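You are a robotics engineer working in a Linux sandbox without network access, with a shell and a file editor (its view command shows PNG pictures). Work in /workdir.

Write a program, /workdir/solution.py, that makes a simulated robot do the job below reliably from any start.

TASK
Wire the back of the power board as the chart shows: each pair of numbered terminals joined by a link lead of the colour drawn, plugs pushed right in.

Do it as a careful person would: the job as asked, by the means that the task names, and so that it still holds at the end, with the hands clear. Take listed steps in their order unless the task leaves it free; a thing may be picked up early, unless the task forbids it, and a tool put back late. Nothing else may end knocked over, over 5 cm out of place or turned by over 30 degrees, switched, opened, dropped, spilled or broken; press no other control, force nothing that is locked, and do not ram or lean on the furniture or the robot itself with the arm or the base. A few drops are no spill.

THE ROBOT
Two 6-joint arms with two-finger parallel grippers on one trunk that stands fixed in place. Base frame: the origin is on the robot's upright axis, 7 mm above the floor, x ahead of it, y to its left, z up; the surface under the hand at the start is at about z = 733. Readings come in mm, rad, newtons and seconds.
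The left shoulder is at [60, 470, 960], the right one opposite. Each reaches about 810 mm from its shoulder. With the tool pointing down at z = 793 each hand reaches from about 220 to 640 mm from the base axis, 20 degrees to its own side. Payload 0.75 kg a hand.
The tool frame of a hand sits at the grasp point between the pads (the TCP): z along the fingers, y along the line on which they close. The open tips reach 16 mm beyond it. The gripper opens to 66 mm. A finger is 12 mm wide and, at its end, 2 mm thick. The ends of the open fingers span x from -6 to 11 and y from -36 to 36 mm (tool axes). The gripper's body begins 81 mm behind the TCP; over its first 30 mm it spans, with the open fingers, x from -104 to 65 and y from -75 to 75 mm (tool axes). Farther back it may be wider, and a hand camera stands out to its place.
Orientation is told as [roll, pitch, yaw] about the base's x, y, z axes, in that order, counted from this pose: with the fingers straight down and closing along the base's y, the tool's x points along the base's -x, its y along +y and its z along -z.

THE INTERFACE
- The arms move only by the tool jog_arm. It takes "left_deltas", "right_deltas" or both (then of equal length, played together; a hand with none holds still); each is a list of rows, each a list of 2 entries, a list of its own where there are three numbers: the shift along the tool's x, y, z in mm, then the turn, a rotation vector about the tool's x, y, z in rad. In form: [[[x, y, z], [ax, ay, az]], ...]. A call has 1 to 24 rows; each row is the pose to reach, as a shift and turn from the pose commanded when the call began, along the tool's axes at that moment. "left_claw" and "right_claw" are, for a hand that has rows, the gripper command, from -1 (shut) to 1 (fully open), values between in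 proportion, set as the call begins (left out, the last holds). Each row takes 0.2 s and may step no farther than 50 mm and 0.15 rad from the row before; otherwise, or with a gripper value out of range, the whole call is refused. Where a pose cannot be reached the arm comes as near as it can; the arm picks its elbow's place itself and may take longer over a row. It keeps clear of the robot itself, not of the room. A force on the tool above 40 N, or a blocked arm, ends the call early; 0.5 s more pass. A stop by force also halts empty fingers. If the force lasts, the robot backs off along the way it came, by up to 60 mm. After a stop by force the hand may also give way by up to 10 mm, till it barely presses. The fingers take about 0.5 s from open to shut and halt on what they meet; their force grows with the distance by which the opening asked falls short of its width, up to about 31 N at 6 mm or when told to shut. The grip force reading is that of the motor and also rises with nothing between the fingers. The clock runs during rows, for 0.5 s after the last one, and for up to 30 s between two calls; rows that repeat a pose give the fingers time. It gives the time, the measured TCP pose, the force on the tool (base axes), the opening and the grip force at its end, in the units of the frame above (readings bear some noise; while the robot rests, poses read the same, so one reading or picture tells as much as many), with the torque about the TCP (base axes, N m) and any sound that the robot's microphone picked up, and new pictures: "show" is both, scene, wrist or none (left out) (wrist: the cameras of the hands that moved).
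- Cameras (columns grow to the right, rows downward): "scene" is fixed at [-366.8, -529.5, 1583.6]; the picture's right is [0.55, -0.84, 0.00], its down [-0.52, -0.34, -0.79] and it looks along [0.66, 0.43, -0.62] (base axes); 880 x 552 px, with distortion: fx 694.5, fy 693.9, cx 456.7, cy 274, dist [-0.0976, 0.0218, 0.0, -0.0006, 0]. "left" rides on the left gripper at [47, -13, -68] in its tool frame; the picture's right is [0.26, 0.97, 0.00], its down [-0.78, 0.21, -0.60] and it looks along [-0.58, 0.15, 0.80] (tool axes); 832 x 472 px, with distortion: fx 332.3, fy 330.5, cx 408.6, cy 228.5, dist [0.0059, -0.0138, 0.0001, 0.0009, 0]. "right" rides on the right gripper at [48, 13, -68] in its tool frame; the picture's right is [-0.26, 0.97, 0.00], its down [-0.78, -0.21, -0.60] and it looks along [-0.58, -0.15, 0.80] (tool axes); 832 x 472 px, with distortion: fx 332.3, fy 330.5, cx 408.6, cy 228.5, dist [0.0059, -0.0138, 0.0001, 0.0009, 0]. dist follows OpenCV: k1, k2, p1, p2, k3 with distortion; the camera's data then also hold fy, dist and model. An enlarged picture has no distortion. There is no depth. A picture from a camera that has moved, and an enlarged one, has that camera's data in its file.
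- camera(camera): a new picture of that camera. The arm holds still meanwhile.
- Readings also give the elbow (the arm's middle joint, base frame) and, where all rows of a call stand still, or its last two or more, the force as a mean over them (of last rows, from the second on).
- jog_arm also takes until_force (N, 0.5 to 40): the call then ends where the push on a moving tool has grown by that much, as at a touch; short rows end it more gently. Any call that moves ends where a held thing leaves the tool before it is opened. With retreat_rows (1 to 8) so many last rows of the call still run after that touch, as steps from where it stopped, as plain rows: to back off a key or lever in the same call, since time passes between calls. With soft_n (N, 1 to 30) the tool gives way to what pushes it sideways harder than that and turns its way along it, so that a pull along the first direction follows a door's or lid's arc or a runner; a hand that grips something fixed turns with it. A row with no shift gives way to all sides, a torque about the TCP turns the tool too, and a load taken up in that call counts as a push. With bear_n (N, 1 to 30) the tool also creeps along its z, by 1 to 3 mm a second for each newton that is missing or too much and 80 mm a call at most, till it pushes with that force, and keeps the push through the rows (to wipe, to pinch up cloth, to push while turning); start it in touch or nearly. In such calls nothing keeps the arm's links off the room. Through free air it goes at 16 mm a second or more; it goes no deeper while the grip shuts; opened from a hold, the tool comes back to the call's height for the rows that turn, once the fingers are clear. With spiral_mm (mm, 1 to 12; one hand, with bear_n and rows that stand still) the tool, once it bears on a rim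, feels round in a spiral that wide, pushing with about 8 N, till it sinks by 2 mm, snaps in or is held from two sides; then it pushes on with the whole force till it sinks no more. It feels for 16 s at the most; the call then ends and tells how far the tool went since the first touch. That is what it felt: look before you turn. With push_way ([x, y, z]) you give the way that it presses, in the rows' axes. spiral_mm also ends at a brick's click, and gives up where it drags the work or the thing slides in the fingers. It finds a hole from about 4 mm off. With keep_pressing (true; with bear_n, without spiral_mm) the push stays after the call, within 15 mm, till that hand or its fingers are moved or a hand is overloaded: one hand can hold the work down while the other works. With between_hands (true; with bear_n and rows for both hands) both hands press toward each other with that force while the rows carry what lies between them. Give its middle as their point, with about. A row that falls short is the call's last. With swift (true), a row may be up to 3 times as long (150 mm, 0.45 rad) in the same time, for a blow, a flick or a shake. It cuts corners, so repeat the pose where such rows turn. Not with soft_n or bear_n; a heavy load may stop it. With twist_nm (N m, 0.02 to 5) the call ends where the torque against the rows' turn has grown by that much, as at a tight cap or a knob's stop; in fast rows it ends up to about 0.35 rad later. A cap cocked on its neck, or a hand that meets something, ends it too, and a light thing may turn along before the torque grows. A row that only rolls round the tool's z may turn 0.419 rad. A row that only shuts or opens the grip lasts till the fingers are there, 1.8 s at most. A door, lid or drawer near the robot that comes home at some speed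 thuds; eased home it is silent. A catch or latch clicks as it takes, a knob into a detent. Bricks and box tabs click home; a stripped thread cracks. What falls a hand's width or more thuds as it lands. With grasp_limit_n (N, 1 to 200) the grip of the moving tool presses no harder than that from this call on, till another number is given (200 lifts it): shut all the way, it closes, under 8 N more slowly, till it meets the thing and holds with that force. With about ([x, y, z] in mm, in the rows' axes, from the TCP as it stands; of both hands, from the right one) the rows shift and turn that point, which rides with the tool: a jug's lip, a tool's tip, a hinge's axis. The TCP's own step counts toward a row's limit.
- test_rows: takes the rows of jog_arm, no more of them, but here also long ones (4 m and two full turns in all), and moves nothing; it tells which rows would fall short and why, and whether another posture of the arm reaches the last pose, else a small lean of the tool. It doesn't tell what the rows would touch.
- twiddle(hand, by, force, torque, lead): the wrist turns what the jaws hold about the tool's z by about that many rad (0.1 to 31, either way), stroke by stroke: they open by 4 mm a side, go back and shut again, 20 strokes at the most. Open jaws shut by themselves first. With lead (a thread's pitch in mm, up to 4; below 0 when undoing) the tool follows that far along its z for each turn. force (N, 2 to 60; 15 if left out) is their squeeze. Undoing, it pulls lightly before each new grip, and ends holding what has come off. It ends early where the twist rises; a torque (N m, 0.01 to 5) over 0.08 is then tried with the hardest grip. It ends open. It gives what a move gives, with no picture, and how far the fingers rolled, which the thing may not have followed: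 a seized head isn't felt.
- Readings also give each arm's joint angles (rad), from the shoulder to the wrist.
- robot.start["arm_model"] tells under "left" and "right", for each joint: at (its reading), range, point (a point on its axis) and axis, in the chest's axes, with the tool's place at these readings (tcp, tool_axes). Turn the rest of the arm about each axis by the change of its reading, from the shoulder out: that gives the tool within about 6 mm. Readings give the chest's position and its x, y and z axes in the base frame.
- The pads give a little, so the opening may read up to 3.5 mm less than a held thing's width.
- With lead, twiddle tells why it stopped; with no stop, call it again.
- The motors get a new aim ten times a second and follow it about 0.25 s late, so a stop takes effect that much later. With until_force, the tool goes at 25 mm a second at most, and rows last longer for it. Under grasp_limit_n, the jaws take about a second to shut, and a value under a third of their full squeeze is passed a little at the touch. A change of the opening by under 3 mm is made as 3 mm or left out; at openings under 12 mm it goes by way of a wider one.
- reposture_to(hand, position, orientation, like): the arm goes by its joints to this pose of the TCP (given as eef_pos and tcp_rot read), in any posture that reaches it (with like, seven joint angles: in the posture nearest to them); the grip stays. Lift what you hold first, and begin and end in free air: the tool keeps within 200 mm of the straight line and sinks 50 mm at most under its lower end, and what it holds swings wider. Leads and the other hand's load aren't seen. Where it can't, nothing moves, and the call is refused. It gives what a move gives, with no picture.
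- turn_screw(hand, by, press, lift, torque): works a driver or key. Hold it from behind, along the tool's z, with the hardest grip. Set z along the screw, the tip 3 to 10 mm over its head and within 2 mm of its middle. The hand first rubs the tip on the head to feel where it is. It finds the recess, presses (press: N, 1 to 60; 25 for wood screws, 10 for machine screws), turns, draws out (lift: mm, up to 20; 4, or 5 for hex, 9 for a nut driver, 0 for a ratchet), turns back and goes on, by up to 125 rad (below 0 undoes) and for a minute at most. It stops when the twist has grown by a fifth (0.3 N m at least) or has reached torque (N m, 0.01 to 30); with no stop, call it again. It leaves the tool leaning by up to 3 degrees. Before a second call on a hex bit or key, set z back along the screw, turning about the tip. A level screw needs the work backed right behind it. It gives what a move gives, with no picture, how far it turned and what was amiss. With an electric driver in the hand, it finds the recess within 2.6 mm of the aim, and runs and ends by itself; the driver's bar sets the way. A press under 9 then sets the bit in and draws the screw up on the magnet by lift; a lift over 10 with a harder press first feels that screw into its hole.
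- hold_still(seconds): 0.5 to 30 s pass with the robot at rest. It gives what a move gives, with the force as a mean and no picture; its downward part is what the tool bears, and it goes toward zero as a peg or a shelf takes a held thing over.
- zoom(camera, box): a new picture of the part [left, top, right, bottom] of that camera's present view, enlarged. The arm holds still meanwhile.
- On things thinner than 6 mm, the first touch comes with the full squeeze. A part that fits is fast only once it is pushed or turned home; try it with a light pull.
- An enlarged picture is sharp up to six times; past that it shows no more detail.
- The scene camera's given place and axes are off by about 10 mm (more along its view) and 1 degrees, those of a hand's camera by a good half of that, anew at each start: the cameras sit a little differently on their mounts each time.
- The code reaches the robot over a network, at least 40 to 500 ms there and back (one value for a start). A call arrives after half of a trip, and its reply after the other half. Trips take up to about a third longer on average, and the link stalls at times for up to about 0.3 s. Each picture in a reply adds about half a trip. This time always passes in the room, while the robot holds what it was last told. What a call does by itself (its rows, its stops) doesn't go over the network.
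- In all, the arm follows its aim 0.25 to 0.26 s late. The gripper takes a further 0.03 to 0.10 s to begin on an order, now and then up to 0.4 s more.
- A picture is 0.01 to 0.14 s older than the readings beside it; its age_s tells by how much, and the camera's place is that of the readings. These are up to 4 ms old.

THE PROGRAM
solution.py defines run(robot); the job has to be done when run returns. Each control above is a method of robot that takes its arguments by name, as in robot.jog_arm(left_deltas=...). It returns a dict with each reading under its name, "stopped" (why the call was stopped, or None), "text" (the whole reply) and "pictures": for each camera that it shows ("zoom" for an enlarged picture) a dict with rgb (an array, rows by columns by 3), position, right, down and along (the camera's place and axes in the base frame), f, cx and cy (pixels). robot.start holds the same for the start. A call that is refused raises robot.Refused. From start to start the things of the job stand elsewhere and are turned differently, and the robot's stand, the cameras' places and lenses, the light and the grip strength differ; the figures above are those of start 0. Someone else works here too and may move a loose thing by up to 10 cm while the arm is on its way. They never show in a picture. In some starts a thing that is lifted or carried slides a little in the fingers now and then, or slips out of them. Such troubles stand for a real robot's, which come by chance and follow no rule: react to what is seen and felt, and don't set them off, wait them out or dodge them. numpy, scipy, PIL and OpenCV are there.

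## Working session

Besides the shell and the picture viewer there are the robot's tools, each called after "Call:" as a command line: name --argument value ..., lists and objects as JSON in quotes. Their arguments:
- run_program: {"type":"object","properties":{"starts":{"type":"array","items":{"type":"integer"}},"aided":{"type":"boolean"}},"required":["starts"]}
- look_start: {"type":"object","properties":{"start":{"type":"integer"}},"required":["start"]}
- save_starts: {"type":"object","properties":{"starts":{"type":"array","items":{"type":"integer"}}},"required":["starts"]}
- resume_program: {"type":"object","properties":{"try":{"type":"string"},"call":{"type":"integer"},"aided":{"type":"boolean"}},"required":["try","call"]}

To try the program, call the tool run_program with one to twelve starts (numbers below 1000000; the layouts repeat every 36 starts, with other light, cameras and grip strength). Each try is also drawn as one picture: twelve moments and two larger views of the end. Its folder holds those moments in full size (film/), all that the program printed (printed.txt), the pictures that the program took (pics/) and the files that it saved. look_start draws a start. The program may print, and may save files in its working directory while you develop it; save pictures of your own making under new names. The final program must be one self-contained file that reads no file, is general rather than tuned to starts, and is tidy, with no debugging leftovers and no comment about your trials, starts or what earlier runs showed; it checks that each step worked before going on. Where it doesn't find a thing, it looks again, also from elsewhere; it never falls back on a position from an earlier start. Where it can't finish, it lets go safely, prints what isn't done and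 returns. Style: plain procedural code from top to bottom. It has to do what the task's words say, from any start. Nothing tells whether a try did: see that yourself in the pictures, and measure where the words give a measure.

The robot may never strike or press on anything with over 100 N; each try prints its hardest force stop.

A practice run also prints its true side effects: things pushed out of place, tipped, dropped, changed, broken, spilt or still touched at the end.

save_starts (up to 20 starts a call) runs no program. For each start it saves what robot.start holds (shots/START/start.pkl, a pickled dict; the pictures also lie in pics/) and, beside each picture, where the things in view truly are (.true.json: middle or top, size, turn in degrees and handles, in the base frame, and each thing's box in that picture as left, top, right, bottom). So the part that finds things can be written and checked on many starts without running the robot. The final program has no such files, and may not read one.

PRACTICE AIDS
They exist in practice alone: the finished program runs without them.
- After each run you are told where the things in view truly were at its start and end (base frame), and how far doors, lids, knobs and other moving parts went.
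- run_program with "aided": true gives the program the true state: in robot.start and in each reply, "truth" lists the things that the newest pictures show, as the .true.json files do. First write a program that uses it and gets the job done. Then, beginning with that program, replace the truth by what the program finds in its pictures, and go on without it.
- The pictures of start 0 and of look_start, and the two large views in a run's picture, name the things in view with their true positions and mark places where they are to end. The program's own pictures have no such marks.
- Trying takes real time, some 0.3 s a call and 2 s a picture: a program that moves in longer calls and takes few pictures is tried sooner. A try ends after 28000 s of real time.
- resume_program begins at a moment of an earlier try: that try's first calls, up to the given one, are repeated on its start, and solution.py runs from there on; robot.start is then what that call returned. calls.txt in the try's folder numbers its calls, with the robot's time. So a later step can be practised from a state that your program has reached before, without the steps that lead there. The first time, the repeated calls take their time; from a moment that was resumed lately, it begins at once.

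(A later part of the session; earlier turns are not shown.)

Call:
run_program --starts '[73,94,95,96,97,98,99,100,101,102,103,104]'

```text
start 73: the program ran to its end; ended at 973 s after 645 calls; force stops 0; side effects: none; picture: runs/059_start73/film.png
truly, at the start (base frame, mm): yellow link lead middle [718.0, 501.0, 732.0]; yellow link plug middle [652.0, 546.0, 735.0], turned 67.0 degrees; yellow link plug middle [639.0, 516.0, 735.0], turned 67.0 degrees; green link lead middle [478.0, 468.0, 744.0]; green link plug middle [363.0, 466.0, 747.0], turned 99.0 degrees; green link plug middle [367.0, 435.0, 747.0], turned 95.0 degrees; red link lead middle [461.0, 403.0, 744.0]; red link plug middle [390.0, 425.0, 747.0], turned 95.0 degrees; red link plug middle [396.0, 355.0, 747.0], turned 110.0 degrees; black link lead middle [490.0, 338.0, 744.0]; black link plug middle [379.0, 329.0, 747.0], turned 100.0 degrees; black link plug middle [400.0, 241.0, 747.0], turned 121.0 degrees; yellow link lead middle [594.0, -442.0, 732.0]; yellow link plug middle [505.0, -420.0, 735.0], turned 94.0 degrees; yellow link plug middle [531.0, -487.0, 735.0], turned 93.0 degrees; black link lead middle [562.0, -141.0, 744.0]
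truly, at the end (base frame, mm): yellow link lead middle [540.0, 97.0, 802.0]; yellow link plug middle [565.0, 67.0, 766.0], turned 107.0 degrees; yellow link plug middle [546.0, 131.0, 793.0], turned 62.0 degrees; green link lead middle [463.0, 474.0, 744.0]; green link plug middle [347.0, 470.0, 747.0], turned 101.0 degrees; green link plug middle [352.0, 439.0, 747.0], turned 95.0 degrees; red link lead middle [559.0, 208.0, 830.0]; red link plug middle [526.0, 184.0, 792.0], turned -100.0 degrees; red link plug middle [531.0, 237.0, 792.0], turned 84.0 degrees; black link lead middle [477.0, 342.0, 744.0]; black link plug middle [366.0, 333.0, 747.0], turned 103.0 degrees; black link plug middle [388.0, 246.0, 747.0], turned 123.0 degrees; yellow link lead middle [594.0, -442.0, 732.0]; yellow link plug middle [505.0, -420.0, 735.0], turned 94.0 degrees; yellow link plug middle [531.0, -487.0, 735.0], turned 93.0 degrees; black link lead middle [557.0, -133.0, 744.0]
Socket 9: a plug's tail could not be taken
Socket 9: a plug was not where it had been seen
Socket 9: a plug's tail could not be taken
Stopped: the board has left its place
Plugged in: 1 to 4 (red)
Not done: 8 to 9 (yellow), 7 to 11 (yellow), 5 to 6 (red), 10 to 12 (black), 3 to 13 (green), 2 to 14 (black)

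start 94: the program ran to its end; ended at 2052 s after 1286 calls; force stops 0; side effects: none; picture: runs/059_start94/film.png
truly, at the start (base frame, mm): yellow link lead middle [577.0, 480.0, 740.0]; yellow link plug middle [502.0, 453.0, 743.0], turned 121.0 degrees; yellow link plug middle [519.0, 426.0, 743.0], turned 121.0 degrees; green link lead middle [388.0, 345.0, 752.0]; green link plug middle [273.0, 354.0, 755.0], turned 93.0 degrees; green link plug middle [274.0, 323.0, 755.0], turned 93.0 degrees; red link lead middle [347.0, 274.0, 752.0]; red link plug middle [276.0, 286.0, 755.0], turned 93.0 degrees; red link plug middle [278.0, 255.0, 755.0], turned 93.0 degrees; black link lead middle [389.0, 233.0, 752.0]; black link plug middle [290.0, 197.0, 755.0], turned 89.0 degrees; black link plug middle [281.0, 186.0, 755.0], turned 97.0 degrees; yellow link lead middle [561.0, -528.0, 740.0]; yellow link plug middle [492.0, -583.0, 743.0], turned 139.0 degrees; yellow link plug middle [534.0, -591.0, 743.0], turned 128.0 degrees; black link lead middle [454.0, -265.0, 752.0]
truly, at the end (base frame, mm): yellow link lead middle [446.0, -52.0, 863.0]; yellow link plug middle [441.0, -109.0, 799.0], turned -132.0 degrees; yellow link plug middle [414.0, 0.0, 799.0], turned -46.0 degrees; green link lead middle [405.0, -8.0, 820.0]; green link plug middle [381.0, 104.0, 799.0], turned 37.0 degrees; green link plug middle [443.0, -146.0, 799.0], turned -127.0 degrees; red link lead middle [465.0, 75.0, 838.0]; red link plug middle [436.0, 107.0, 799.0], turned 75.0 degrees; red link plug middle [427.0, 55.0, 799.0], turned 90.0 degrees; black link lead middle [389.0, 1.0, 821.0]; black link plug middle [408.0, 106.0, 799.0], turned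 156.0 degrees; black link plug middle [400.0, -148.0, 799.0], turned 139.0 degrees; yellow link lead middle [448.0, -13.0, 817.0]; yellow link plug middle [432.0, -54.0, 799.0], turned 111.0 degrees; yellow link plug middle [441.0, 1.0, 799.0], turned -78.0 degrees; black link lead middle [445.0, -123.0, 828.0]
Socket 2: the left hand lost its plug
Plugged in: 1 to 4 (red), 8 to 9 (yellow), 7 to 11 (yellow), 5 to 6 (red), 10 to 12 (black), 3 to 13 (green), 2 to 14 (black)

start 95: the program ran to its end; ended at 2435 s after 1541 calls; force stops 1, the hardest at 40 N; side effects: none; picture: runs/059_start95/film.png
truly, at the start (base frame, mm): yellow link lead middle [540.0, 508.0, 749.0]; yellow link plug middle [481.0, 562.0, 752.0], turned 59.0 degrees; yellow link plug middle [465.0, 534.0, 752.0], turned 59.0 degrees; green link lead middle [473.0, 290.0, 761.0]; green link plug middle [401.0, 316.0, 763.0], turned 154.0 degrees; green link plug middle [367.0, 323.0, 763.0], turned 35.0 degrees; red link lead middle [419.0, 263.0, 761.0]; red link plug middle [348.0, 275.0, 763.0], turned 93.0 degrees; red link plug middle [350.0, 245.0, 763.0], turned 93.0 degrees; black link lead middle [473.0, 213.0, 761.0]; black link plug middle [352.0, 209.0, 763.0], turned 94.0 degrees; black link plug middle [376.0, 160.0, 763.0], turned 131.0 degrees; yellow link lead middle [596.0, -592.0, 749.0]; yellow link plug middle [530.0, -548.0, 752.0], turned 67.0 degrees; yellow link plug middle [518.0, -577.0, 752.0], turned 67.0 degrees; black link lead middle [484.0, -249.0, 760.0]
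truly, at the end (base frame, mm): yellow link lead middle [518.0, -63.0, 875.0]; yellow link plug middle [484.0, -9.0, 808.0], turned 55.0 degrees; yellow link plug middle [510.0, -118.0, 808.0], turned 128.0 degrees; green link lead middle [467.0, -22.0, 829.0]; green link plug middle [512.0, -155.0, 808.0], turned 49.0 degrees; green link plug middle [452.0, 95.0, 808.0], turned 39.0 degrees; red link lead middle [536.0, 64.0, 846.0]; red link plug middle [506.0, 98.0, 808.0], turned 104.0 degrees; red link plug middle [497.0, 46.0, 808.0], turned 70.0 degrees; black link lead middle [456.0, -9.0, 828.0]; black link plug middle [469.0, -157.0, 808.0], turned -2.0 degrees; black link plug middle [479.0, 96.0, 808.0], turned 18.0 degrees; yellow link lead middle [517.0, -43.0, 869.0]; yellow link plug middle [502.0, -62.0, 808.0], turned 111.0 degrees; yellow link plug middle [511.0, -8.0, 808.0], turned -79.0 degrees; black link lead middle [459.0, -83.0, 816.0]
Socket 7: a plug sits awkwardly in the fingers
Plugged in: 1 to 4 (red), 8 to 9 (yellow), 7 to 11 (yellow), 5 to 6 (red), 10 to 12 (black), 3 to 13 (green), 2 to 14 (black)

start 96: the program ran to its end; ended at 1699 s after 1202 calls; force stops 0; side effects: none; picture: runs/059_start96/film.png
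truly, at the start (base frame, mm): yellow link lead middle [710.0, 561.0, 739.0]; yellow link plug middle [663.0, 593.0, 742.0], turned 108.0 degrees; yellow link plug middle [623.0, 580.0, 742.0], turned 66.0 degrees; green link lead middle [466.0, 388.0, 750.0]; green link plug middle [374.0, 429.0, 753.0], turned 109.0 degrees; green link plug middle [348.0, 407.0, 753.0], turned 86.0 degrees; red link lead middle [432.0, 357.0, 752.0]; red link plug middle [381.0, 376.0, 754.0], turned 109.0 degrees; red link plug middle [348.0, 338.0, 753.0], turned 91.0 degrees; black link lead middle [489.0, 317.0, 752.0]; black link plug middle [377.0, 353.0, 753.0], turned 84.0 degrees; black link plug middle [377.0, 251.0, 753.0], turned 115.0 degrees; yellow link lead middle [486.0, -453.0, 739.0]; yellow link plug middle [407.0, -469.0, 742.0], turned 121.0 degrees; yellow link plug middle [423.0, -496.0, 742.0], turned 121.0 degrees; black link lead middle [448.0, -175.0, 750.0]
truly, at the end (base frame, mm): yellow link lead middle [492.0, 60.0, 863.0]; yellow link plug middle [483.0, 21.0, 798.0], turned -102.0 degrees; yellow link plug middle [496.0, 75.0, 798.0], turned 59.0 degrees; green link lead middle [444.0, 62.0, 814.0]; green link plug middle [489.0, -73.0, 798.0], turned 55.0 degrees; green link plug middle [442.0, 181.0, 798.0], turned 37.0 degrees; red link lead middle [517.0, 144.0, 848.0]; red link plug middle [484.0, 130.0, 798.0], turned -146.0 degrees; red link plug middle [497.0, 181.0, 798.0], turned 82.0 degrees; black link lead middle [438.0, 81.0, 819.0]; black link plug middle [469.0, 181.0, 798.0], turned -168.0 degrees; black link plug middle [446.0, -73.0, 798.0], turned -110.0 degrees; yellow link lead middle [473.0, 21.0, 857.0]; yellow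 link plug middle [489.0, -36.0, 798.0], turned 144.0 degrees; yellow link plug middle [468.0, 75.0, 798.0], turned -76.0 degrees; black link lead middle [450.0, -8.0, 809.0]
Plugged in: 1 to 4 (red), 8 to 9 (yellow), 7 to 11 (yellow), 5 to 6 (red), 10 to 12 (black), 3 to 13 (green), 2 to 14 (black)

start 97: the program ran to its end; ended at 1606 s after 1211 calls; force stops 1, the hardest at 43 N; side effects: none; picture: runs/059_start97/film.png
truly, at the start (base frame, mm): yellow link lead middle [624.0, 431.0, 734.0]; yellow link plug middle [545.0, 418.0, 737.0], turned 117.0 degrees; yellow link plug middle [559.0, 389.0, 737.0], turned 117.0 degrees; green link lead middle [470.0, 223.0, 746.0]; green link plug middle [370.0, 257.0, 748.0], turned 88.0 degrees; green link plug middle [349.0, 235.0, 748.0], turned 86.0 degrees; red link lead middle [467.0, 171.0, 746.0]; red link plug middle [401.0, 196.0, 748.0], turned 85.0 degrees; red link plug middle [394.0, 155.0, 748.0], turned 91.0 degrees; black link lead middle [447.0, 129.0, 747.0]; black link plug middle [327.0, 147.0, 748.0], turned 68.0 degrees; black link plug middle [358.0, 52.0, 748.0], turned 103.0 degrees; yellow link lead middle [600.0, -624.0, 734.0]; yellow link plug middle [522.0, -612.0, 737.0], turned 117.0 degrees; yellow link plug middle [534.0, -682.0, 737.0], turned 116.0 degrees; black link lead middle [439.0, -325.0, 746.0]
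truly, at the end (base frame, mm): yellow link lead middle [491.0, -154.0, 845.0]; yellow link plug middle [474.0, -200.0, 792.0], turned 103.0 degrees; yellow link plug middle [453.0, -92.0, 792.0], turned -48.0 degrees; green link lead middle [440.0, -117.0, 815.0]; green link plug middle [426.0, 11.0, 792.0], turned 168.0 degrees; green link plug middle [474.0, -236.0, 792.0], turned 164.0 degrees; red link lead middle [501.0, -19.0, 848.0]; red link plug middle [479.0, 11.0, 792.0], turned 85.0 degrees; red link plug middle [468.0, -39.0, 792.0], turned 59.0 degrees; black link lead middle [435.0, -103.0, 810.0]; black link plug middle [432.0, -236.0, 792.0], turned -59.0 degrees; black link plug middle [453.0, 11.0, 792.0], turned 106.0 degrees; yellow link lead middle [473.0, -127.0, 809.0]; yellow link plug middle [468.0, -145.0, 792.0], turned 112.0 degrees; yellow link plug middle [479.0, -92.0, 792.0], turned -169.0 degrees; black link lead middle [420.0, -163.0, 797.0]
Plugged in: 1 to 4 (red), 8 to 9 (yellow), 7 to 11 (yellow), 5 to 6 (red), 10 to 12 (black), 3 to 13 (green), 2 to 14 (black)

start 98: the program ran to its end; ended at 1742 s after 1331 calls; force stops 0; side effects: none; picture: runs/059_start98/film.png
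truly, at the start (base frame, mm): yellow link lead middle [602.0, 524.0, 752.0]; yellow link plug middle [519.0, 528.0, 754.0], turned 102.0 degrees; yellow link plug middle [532.0, 499.0, 754.0], turned 81.0 degrees; green link lead middle [533.0, 389.0, 763.0]; green link plug middle [404.0, 415.0, 766.0], turned 96.0 degrees; green link plug middle [446.0, 379.0, 766.0], turned 53.0 degrees; red link lead middle [493.0, 299.0, 763.0]; red link plug middle [466.0, 324.0, 766.0], turned 87.0 degrees; red link plug middle [399.0, 316.0, 766.0], turned 78.0 degrees; black link lead middle [521.0, 238.0, 763.0]; black link plug middle [413.0, 280.0, 766.0], turned 83.0 degrees; black link plug middle [400.0, 214.0, 766.0], turned 85.0 degrees; yellow link lead middle [670.0, -574.0, 752.0]; yellow link plug middle [640.0, -497.0, 754.0], turned 37.0 degrees; yellow link plug middle [609.0, -525.0, 754.0], turned 32.0 degrees; black link lead middle [458.0, -220.0, 764.0]
truly, at the end (base frame, mm): yellow link lead middle [568.0, 2.0, 872.0]; yellow link plug middle [544.0, 41.0, 811.0], turned 67.0 degrees; yellow link plug middle [527.0, -12.0, 811.0], turned 124.0 degrees; green link lead middle [503.0, 33.0, 831.0]; green link plug middle [525.0, -106.0, 811.0], turned 65.0 degrees; red link lead middle [578.0, 119.0, 860.0]; red link plug middle [554.0, 147.0, 811.0], turned 84.0 degrees; red link plug middle [537.0, 97.0, 811.0], turned 86.0 degrees; black link lead middle [494.0, 49.0, 832.0]; black link plug middle [482.0, -102.0, 811.0], turned 52.0 degrees; black link plug middle [526.0, 150.0, 811.0], turned 2.0 degrees; yellow link lead middle [540.0, -4.0, 853.0]; yellow link plug middle [517.0, 44.0, 811.0], turned 46.0 degrees; yellow link plug middle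 [528.0, -69.0, 811.0], turned 107.0 degrees; black link lead middle [486.0, -33.0, 819.0]; black link plug middle [496.0, -9.0, 811.0], turned 147.0 degrees
Socket 9: the fingers slid off a plug's tail
Plugged in: 1 to 4 (red), 8 to 9 (yellow), 7 to 11 (yellow), 5 to 6 (red), 10 to 12 (black), 3 to 13 (green), 2 to 14 (black)

start 99: the program ran to its end; ended at 2022 s after 1333 calls; force stops 0; side effects: none; picture: runs/059_start99/film.png
truly, at the start (base frame, mm): yellow link lead middle [521.0, 395.0, 748.0]; yellow link plug middle [523.0, 490.0, 751.0], turned 17.0 degrees; yellow link plug middle [431.0, 413.0, 751.0], turned 41.0 degrees; green link lead middle [485.0, 243.0, 759.0]; green link plug middle [424.0, 287.0, 762.0], turned 112.0 degrees; green link plug middle [363.0, 292.0, 762.0], turned 60.0 degrees; red link lead middle [415.0, 237.0, 761.0]; red link plug middle [344.0, 213.0, 762.0], turned 123.0 degrees; red link plug middle [366.0, 196.0, 762.0], turned 104.0 degrees; black link lead middle [475.0, 122.0, 761.0]; black link plug middle [364.0, 163.0, 762.0], turned 78.0 degrees; black link plug middle [385.0, 103.0, 762.0], turned 120.0 degrees; yellow link lead middle [473.0, -583.0, 748.0]; yellow link plug middle [380.0, -582.0, 751.0], turned 100.0 degrees; yellow link plug middle [430.0, -622.0, 751.0], turned 68.0 degrees; black link lead middle [439.0, -322.0, 759.0]
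truly, at the end (base frame, mm): yellow link lead middle [484.0, -100.0, 826.0]; yellow link plug middle [469.0, -62.0, 805.0], turned 30.0 degrees; yellow link plug middle [483.0, -170.0, 805.0], turned 151.0 degrees; green link lead middle [446.0, -76.0, 824.0]; green link plug middle [480.0, -206.0, 805.0], turned 61.0 degrees; green link plug middle [449.0, 42.0, 805.0], turned 166.0 degrees; red link lead middle [524.0, -2.0, 853.0]; red link plug middle [502.0, 38.0, 805.0], turned 77.0 degrees; red link plug middle [487.0, -11.0, 805.0], turned 57.0 degrees; black link lead middle [444.0, -69.0, 820.0]; black link plug middle [439.0, -204.0, 805.0], turned -33.0 degrees; black link plug middle [475.0, 40.0, 805.0], turned 164.0 degrees; yellow link lead middle [511.0, -93.0, 870.0]; yellow link plug middle [481.0, -116.0, 805.0], turned 110.0 degrees; yellow link plug middle [495.0, -64.0, 805.0], turned -74.0 degrees; black link lead middle [434.0, -153.0, 809.0]
Plugged in: 1 to 4 (red), 8 to 9 (yellow), 7 to 11 (yellow), 5 to 6 (red), 10 to 12 (black), 3 to 13 (green), 2 to 14 (black)

start 100: the program ran to its end; ended at 1882 s after 1308 calls; force stops 0; side effects: none; picture: runs/059_start100/film.png
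truly, at the start (base frame, mm): yellow link lead middle [456.0, 474.0, 741.0]; yellow link plug middle [395.0, 520.0, 744.0], turned 68.0 degrees; yellow link plug middle [370.0, 467.0, 744.0], turned 88.0 degrees; green link lead middle [439.0, 286.0, 752.0]; green link plug middle [329.0, 325.0, 755.0], turned 94.0 degrees; green link plug middle [334.0, 286.0, 755.0], turned 100.0 degrees; red link lead middle [370.0, 250.0, 753.0]; red link plug middle [312.0, 247.0, 755.0], turned 128.0 degrees; red link plug middle [303.0, 215.0, 755.0], turned 127.0 degrees; black link lead middle [444.0, 165.0, 752.0]; black link plug middle [345.0, 208.0, 755.0], turned 60.0 degrees; black link plug middle [335.0, 159.0, 755.0], turned 47.0 degrees; yellow link lead middle [699.0, -558.0, 742.0]; yellow link plug middle [620.0, -549.0, 744.0], turned 66.0 degrees; yellow link plug middle [652.0, -549.0, 745.0], turned 140.0 degrees; black link lead middle [493.0, -246.0, 752.0]
truly, at the end (base frame, mm): yellow link lead middle [488.0, -66.0, 844.0]; yellow link plug middle [436.0, -24.0, 798.0], turned 145.0 degrees; yellow link plug middle [471.0, -129.0, 798.0], turned 127.0 degrees; green link lead middle [426.0, -39.0, 816.0]; green link plug middle [475.0, -165.0, 799.0], turned -9.0 degrees; green link plug middle [397.0, 74.0, 798.0], turned 141.0 degrees; red link lead middle [450.0, 54.0, 864.0]; red link plug middle [444.0, 30.0, 798.0], turned -108.0 degrees; red link plug middle [449.0, 81.0, 798.0], turned 59.0 degrees; black link lead middle [412.0, -22.0, 815.0]; black link plug middle [423.0, 78.0, 798.0], turned 39.0 degrees; black link plug middle [434.0, -170.0, 799.0], turned 135.0 degrees; yellow link lead middle [473.0, -48.0, 824.0]; yellow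 link plug middle [458.0, -75.0, 798.0], turned 106.0 degrees; yellow link plug middle [463.0, -21.0, 798.0], turned -17.0 degrees; black link lead middle [415.0, -143.0, 804.0]
Plugged in: 1 to 4 (red), 8 to 9 (yellow), 7 to 11 (yellow), 5 to 6 (red), 10 to 12 (black), 3 to 13 (green), 2 to 14 (black)

start 101: the program ran to its end; ended at 1735 s after 1300 calls; force stops 0; side effects: none; picture: runs/059_start101/film.png
truly, at the start (base frame, mm): yellow link lead middle [595.0, 432.0, 734.0]; yellow link plug middle [567.0, 507.0, 736.0], turned 57.0 degrees; yellow link plug middle [511.0, 457.0, 736.0], turned 44.0 degrees; green link lead middle [386.0, 223.0, 746.0]; green link plug middle [325.0, 293.0, 748.0], turned 86.0 degrees; green link plug middle [277.0, 285.0, 748.0], turned 66.0 degrees; red link lead middle [361.0, 199.0, 745.0]; red link plug middle [291.0, 212.0, 748.0], turned 92.0 degrees; red link plug middle [292.0, 182.0, 748.0], turned 92.0 degrees; black link lead middle [394.0, 108.0, 745.0]; black link plug middle [308.0, 158.0, 748.0], turned 65.0 degrees; black link plug middle [271.0, 119.0, 748.0], turned 40.0 degrees; yellow link lead middle [634.0, -641.0, 736.0]; yellow link plug middle [549.0, -651.0, 737.0], turned 96.0 degrees; yellow link plug middle [573.0, -627.0, 736.0], turned 71.0 degrees; black link lead middle [400.0, -324.0, 746.0]
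truly, at the end (base frame, mm): yellow link lead middle [446.0, -108.0, 822.0]; yellow link plug middle [419.0, -67.0, 791.0], turned 52.0 degrees; yellow link plug middle [443.0, -174.0, 791.0], turned 137.0 degrees; green link lead middle [404.0, -81.0, 802.0]; green link plug middle [444.0, -209.0, 791.0], turned -20.0 degrees; green link plug middle [389.0, 34.0, 791.0], turned 154.0 degrees; red link lead middle [459.0, -6.0, 845.0]; red link plug middle [432.0, -14.0, 791.0], turned -135.0 degrees; red link plug middle [442.0, 36.0, 791.0], turned 41.0 degrees; black link lead middle [442.0, -85.0, 836.0]; black link plug middle [403.0, -211.0, 791.0], turned -26.0 degrees; black link plug middle [415.0, 35.0, 791.0], turned 80.0 degrees; yellow link lead middle [439.0, -84.0, 805.0]; yellow link plug middle [445.0, -66.0, 791.0], turned -48.0 degrees; yellow link plug middle [435.0, -119.0, 791.0], turned 136.0 degrees; black link lead middle [395.0, -142.0, 798.0]
Socket 2: a plug sits askew in the fingers
Plugged in: 1 to 4 (red), 8 to 9 (yellow), 7 to 11 (yellow), 5 to 6 (red), 10 to 12 (black), 3 to 13 (green), 2 to 14 (black)

start 102: the program ran to its end; ended at 1706 s after 1203 calls; force stops 0; side effects: none; picture: runs/059_start102/film.png
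truly, at the start (base frame, mm): yellow link lead middle [582.0, 575.0, 744.0]; yellow link plug middle [509.0, 548.0, 746.0], turned 122.0 degrees; yellow link plug middle [526.0, 520.0, 746.0], turned 122.0 degrees; green link lead middle [536.0, 334.0, 754.0]; green link plug middle [445.0, 342.0, 758.0], turned 126.0 degrees; green link plug middle [421.0, 319.0, 758.0], turned 80.0 degrees; red link lead middle [484.0, 261.0, 755.0]; red link plug middle [429.0, 299.0, 758.0], turned 69.0 degrees; red link plug middle [420.0, 279.0, 758.0], turned 90.0 degrees; black link lead middle [495.0, 180.0, 755.0]; black link plug middle [389.0, 227.0, 758.0], turned 30.0 degrees; black link plug middle [405.0, 160.0, 758.0], turned 67.0 degrees; yellow link lead middle [532.0, -508.0, 744.0]; yellow link plug middle [437.0, -497.0, 746.0], turned 90.0 degrees; yellow link plug middle [488.0, -562.0, 746.0], turned 103.0 degrees; black link lead middle [461.0, -251.0, 755.0]
truly, at the end (base frame, mm): yellow link lead middle [524.0, -67.0, 868.0]; yellow link plug middle [510.0, -122.0, 801.0], turned -157.0 degrees; yellow link plug middle [502.0, -13.0, 801.0], turned -55.0 degrees; green link lead middle [482.0, -18.0, 818.0]; green link plug middle [488.0, 92.0, 801.0], turned 41.0 degrees; green link plug middle [506.0, -157.0, 801.0], turned -115.0 degrees; red link lead middle [528.0, 62.0, 865.0]; red link plug middle [523.0, 38.0, 801.0], turned -120.0 degrees; red link plug middle [540.0, 86.0, 801.0], turned 50.0 degrees; black link lead middle [479.0, -3.0, 825.0]; black link plug middle [513.0, 89.0, 801.0], turned 21.0 degrees; black link plug middle [465.0, -153.0, 801.0], turned 102.0 degrees; yellow link lead middle [542.0, -52.0, 815.0]; yellow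 link plug middle [511.0, -67.0, 801.0], turned 109.0 degrees; yellow link plug middle [528.0, -16.0, 801.0], turned -128.0 degrees; black link lead middle [475.0, -79.0, 816.0]
Plugged in: 1 to 4 (red), 8 to 9 (yellow), 7 to 11 (yellow), 5 to 6 (red), 10 to 12 (black), 3 to 13 (green), 2 to 14 (black)

start 103: the program ran to its end; ended at 2180 s after 1523 calls; force stops 0; side effects: none; picture: runs/059_start103/film.png
truly, at the start (base frame, mm): yellow link lead middle [698.0, 355.0, 746.0]; yellow link plug middle [651.0, 421.0, 749.0], turned 52.0 degrees; yellow link plug middle [631.0, 396.0, 749.0], turned 52.0 degrees; green link lead middle [516.0, 247.0, 758.0]; green link plug middle [412.0, 264.0, 761.0], turned 117.0 degrees; green link plug middle [410.0, 226.0, 761.0], turned 90.0 degrees; red link lead middle [450.0, 167.0, 758.0]; red link plug middle [409.0, 208.0, 761.0], turned 74.0 degrees; red link plug middle [370.0, 177.0, 761.0], turned 99.0 degrees; black link lead middle [509.0, 86.0, 758.0]; black link plug middle [407.0, 141.0, 761.0], turned 39.0 degrees; black link plug middle [406.0, 63.0, 761.0], turned 112.0 degrees; yellow link lead middle [638.0, -610.0, 746.0]; yellow link plug middle [566.0, -638.0, 749.0], turned 117.0 degrees; yellow link plug middle [581.0, -666.0, 749.0], turned 117.0 degrees; black link lead middle [515.0, -334.0, 758.0]
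truly, at the end (base frame, mm): yellow link lead middle [518.0, -153.0, 825.0]; yellow link plug middle [527.0, -211.0, 805.0], turned -74.0 degrees; yellow link plug middle [506.0, -100.0, 805.0], turned 163.0 degrees; green link lead middle [511.0, -116.0, 836.0]; green link plug middle [526.0, -248.0, 805.0], turned 22.0 degrees; green link plug middle [480.0, 5.0, 805.0], turned 144.0 degrees; red link lead middle [522.0, -2.0, 848.0]; red link plug middle [522.0, -46.0, 805.0], turned -143.0 degrees; red link plug middle [534.0, 5.0, 805.0], turned 56.0 degrees; black link lead middle [488.0, -89.0, 839.0]; black link plug middle [507.0, 5.0, 805.0], turned -129.0 degrees; black link plug middle [484.0, -247.0, 805.0], turned -56.0 degrees; yellow link lead middle [541.0, -134.0, 865.0]; yellow link plug middle [521.0, -155.0, 805.0], turned 109.0 degrees; yellow link plug middle [533.0, -100.0, 805.0], turned -83.0 degrees; black link lead middle [466.0, -207.0, 809.0]
Socket 2: the right hand lost its plug
Socket 14: stopped in row 14 (right hand): the held thing left the tool; the commanded pose is now the measured one
Socket 14: a plug sits askew in the fingers
Socket 14: a plug sits askew in the fingers
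Socket 14: a plug sits askew in the fingers
Plugged in: 1 to 4 (red), 8 to 9 (yellow), 7 to 11 (yellow), 5 to 6 (red), 10 to 12 (black), 3 to 13 (green), 2 to 14 (black)

start 104: the program ran to its end; ended at 2090 s after 1511 calls; force stops 0; side effects: none; picture: runs/059_start104/film.png
truly, at the start (base frame, mm): yellow link lead middle [557.0, 411.0, 736.0]; yellow link plug middle [516.0, 473.0, 739.0], turned 61.0 degrees; yellow link plug middle [478.0, 447.0, 739.0], turned 54.0 degrees; green link lead middle [545.0, 219.0, 748.0]; green link plug middle [465.0, 282.0, 751.0], turned 82.0 degrees; green link plug middle [422.0, 257.0, 751.0], turned 67.0 degrees; red link lead middle [470.0, 210.0, 748.0]; red link plug middle [401.0, 233.0, 751.0], turned 85.0 degrees; red link plug middle [398.0, 201.0, 751.0], turned 85.0 degrees; black link lead middle [533.0, 105.0, 747.0]; black link plug middle [440.0, 173.0, 751.0], turned 59.0 degrees; black link plug middle [409.0, 114.0, 751.0], turned 70.0 degrees; yellow link lead middle [493.0, -592.0, 736.0]; yellow link plug middle [413.0, -613.0, 739.0], turned 109.0 degrees; yellow link plug middle [446.0, -658.0, 739.0], turned 138.0 degrees; black link lead middle [452.0, -349.0, 747.0]
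truly, at the end (base frame, mm): yellow link lead middle [499.0, -144.0, 817.0]; yellow link plug middle [499.0, -77.0, 796.0], turned -46.0 degrees; yellow link plug middle [510.0, -192.0, 796.0], turned 144.0 degrees; green link lead middle [491.0, -90.0, 823.0]; green link plug middle [507.0, -229.0, 796.0], turned -17.0 degrees; green link plug middle [481.0, 33.0, 796.0], turned 163.0 degrees; red link lead middle [553.0, -2.0, 848.0]; red link plug middle [520.0, -23.0, 796.0], turned -137.0 degrees; red link plug middle [537.0, 28.0, 796.0], turned 96.0 degrees; black link lead middle [481.0, -76.0, 832.0]; black link plug middle [509.0, 31.0, 796.0], turned 93.0 degrees; black link plug middle [463.0, -226.0, 796.0], turned 68.0 degrees; yellow link lead middle [508.0, -114.0, 815.0]; yellow link plug middle [510.0, -134.0, 796.0], turned 120.0 degrees; yellow link plug middle [527.0, -80.0, 796.0], turned 153.0 degrees; black link lead middle [459.0, -157.0, 803.0]
Socket 5: the fingers slid off a plug's tail
Plugged in: 1 to 4 (red), 8 to 9 (yellow), 7 to 11 (yellow), 5 to 6 (red), 10 to 12 (black), 3 to 13 (green), 2 to 14 (black)
```

```bash
cd /workdir; cat endpics.py; python3 endpics.py 059 94 95 96 97 98 99 100 101 102 103 104
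```

```text
import sys,glob,cv2,os,numpy as np
ims=[]
for s in sys.argv[2:]:
    F=sorted((int(os.path.basename(f).split('_')[0]),f) for f in glob.glob(f'runs/{sys.argv[1]}_start{s}/pics/*.png'))
    for n,f in (F[-1],F[-3]):
        im=cv2.imread(f); im=cv2.resize(im[:,130:700],(470,390),interpolation=cv2.INTER_AREA); cv2.putText(im,s,(4,22),0,.8,(0,255,255),2); ims.append(im)
ims+=[0*ims[0]]*(-len(ims)%4)
cv2.imwrite('tmp/m.png',np.vstack([np.hstack(ims[i:i+4]) for i in range(0,len(ims),4)]))
```

View /workdir/tmp/m.png

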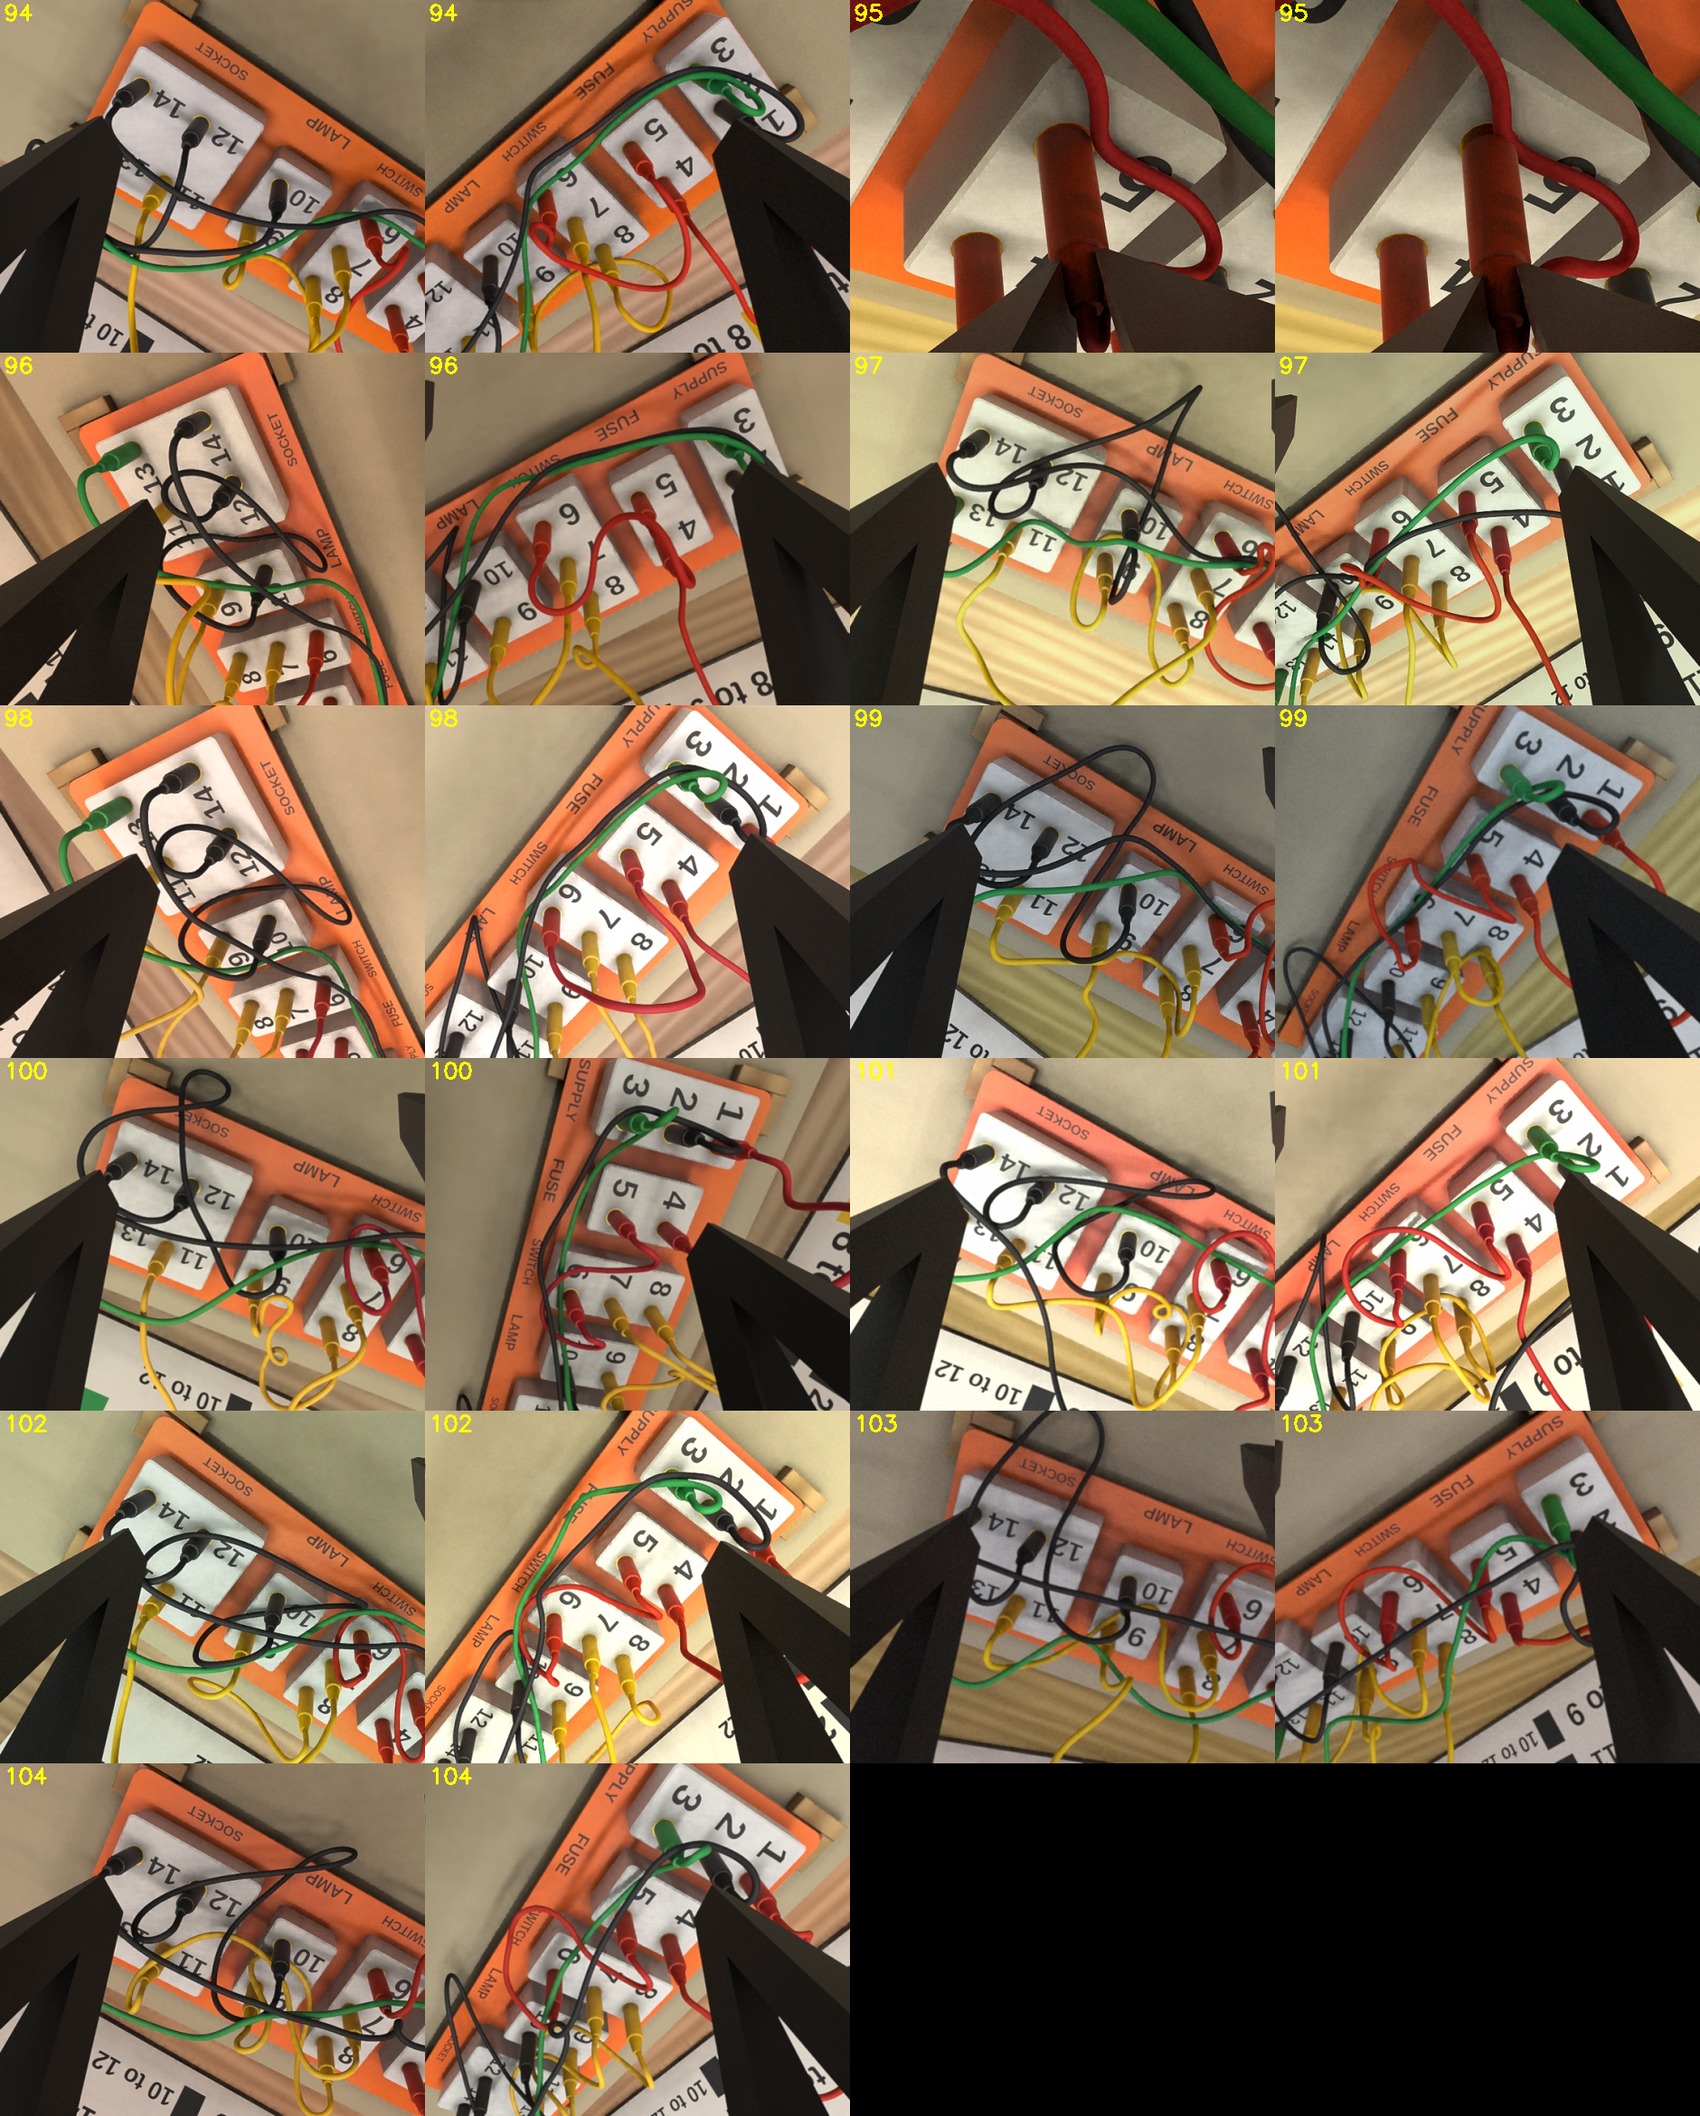

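```bash
cd /workdir && cat pz.py; ls runs/059_start73/pics | grep png | sed 's/_zoom.png//' | tr '\n' ' '; python3 pz.py 059_start73 290 520 6 0.36
```

```text
import sys,glob,cv2,numpy as np,re,os
run,lo,hi,cols,sc=sys.argv[1],int(sys.argv[2]),int(sys.argv[3]),int(sys.argv[4]),float(sys.argv[5])
F=sorted((int(os.path.basename(f).split('_')[0]),f) for f in glob.glob(f'runs/{run}/pics/*.png'))
F=F[lo:] if lo<0 else [f for f in F if lo<=f[0]<=hi]
ims=[]
for n,f in F:
    im=cv2.resize(cv2.imread(f),(int(832*sc),int(472*sc)),interpolation=cv2.INTER_AREA); cv2.putText(im,str(n),(4,18),0,.6,(0,255,255),2); ims.append(im)
ims+=[0*ims[0]]*(-len(ims)%cols)
cv2.imwrite('tmp/m.png',np.vstack([np.hstack(ims[i:i+cols]) for i in range(0,len(ims),cols)])); print(len(F))
000_left.png 000_right.png 000_scene.png 005 009 013 016 020 024 028 031 035 041 044 048 051 055 059 062 067 071 077 078 079 080 081 082 083 084 089 090 092 093 094 095 099 104 105 106 107 108 109 113 114 117 118 120 123 127 143 155 161 189 199 200 204 207 219 231 237 262 272 273 274 277 281 286 301 312 317 344 353 354 357 361 372 383 388 391 406 440 444 448 449 450 451 454 455 456 457 460 461 462 463 464 465 469 472 481 484 485 486 489 490 491 493 496 497 498 499 500 503 504 505 506 507 508 511 514 520 533 534 535 536 537 538 540 543 546 556 569 581 593 606 611 626 642 657 672 699 702 53
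```

View /workdir/tmp/m.png

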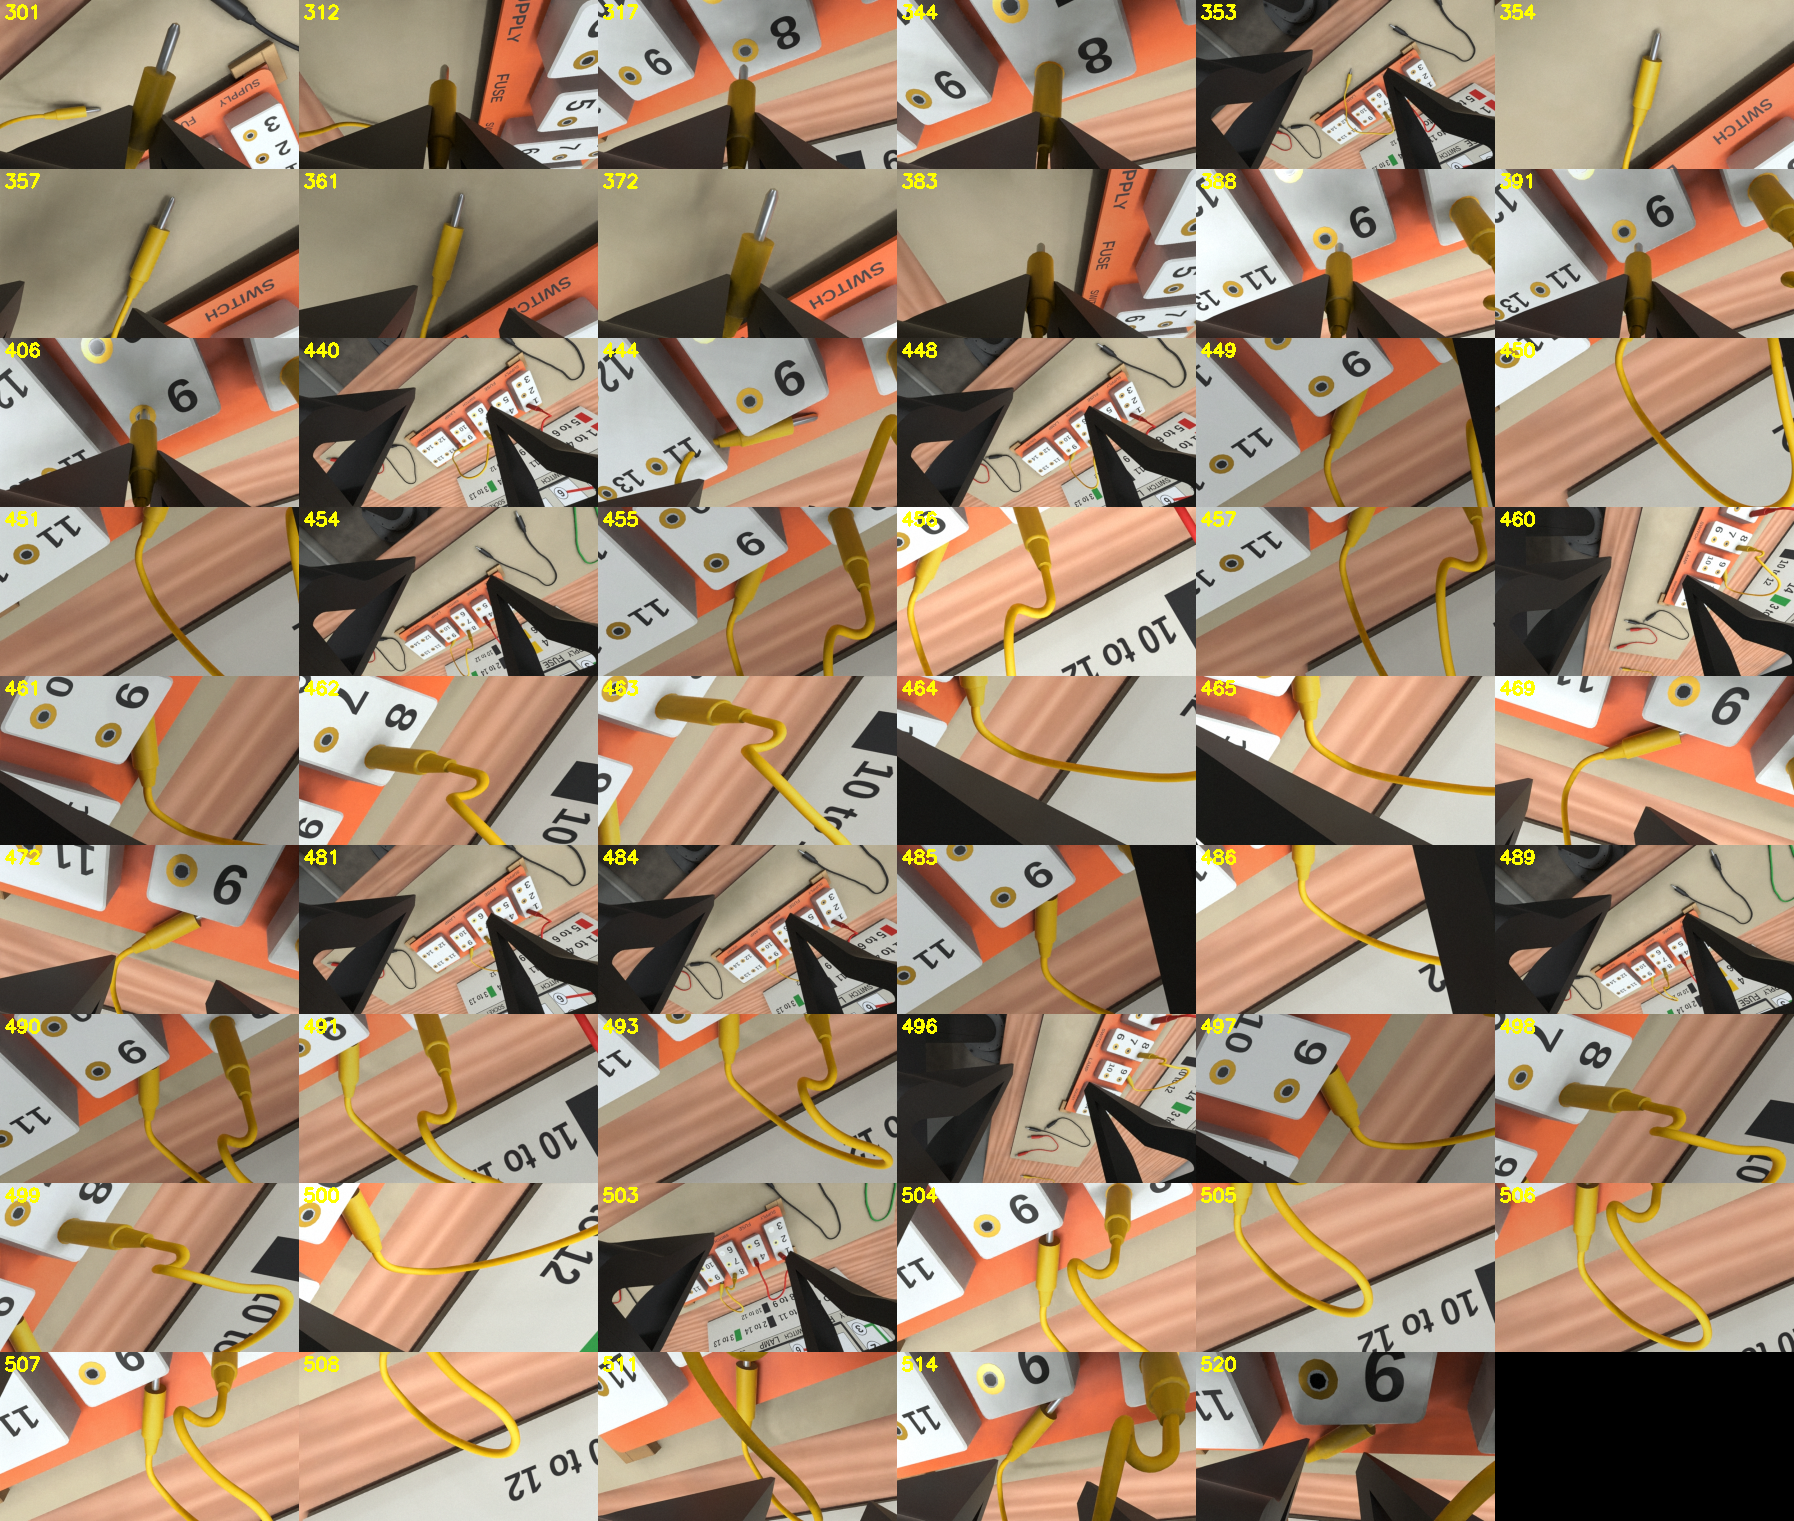

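```bash
cd /workdir && python3 - <<'EOF'
import cv2,glob,numpy as np
ns=[383,388,391,406,556,569,581,593,606,611,626,642,657,672,699,702]
ims=[]
for n in ns:
    im=cv2.resize(cv2.imread(glob.glob(f'runs/059_start73/pics/{n}_*.png')[0]),(582,330),interpolation=cv2.INTER_AREA); cv2.putText(im,str(n),(4,18),0,.6,(0,255,255),2); ims.append(im)
ims+=[0*ims[0]]*2
cv2.imwrite('tmp/m.png',np.vstack([np.hstack(ims[i:i+3]) for i in range(0,len(ims),3)]))
EOF
cat runs/059_start73/pics/406_zoom.json | head -c 900; sed -n 1,3p runs/059_start73/calls.txt
```

```text
{"position": [497.3, 97.3, 884.0], "right": [0.4715, 0.8704, -0.1417], "down": [0.5911, -0.1927, 0.7831], "along": [0.6543, -0.4531, -0.6054], "f": 776.6, "cx": 338.0, "cy": 462.9, "age_s": 0.034}1 4.8 s jog_arm
2 7.9 s jog_arm
3 9.2 s hold_still
```

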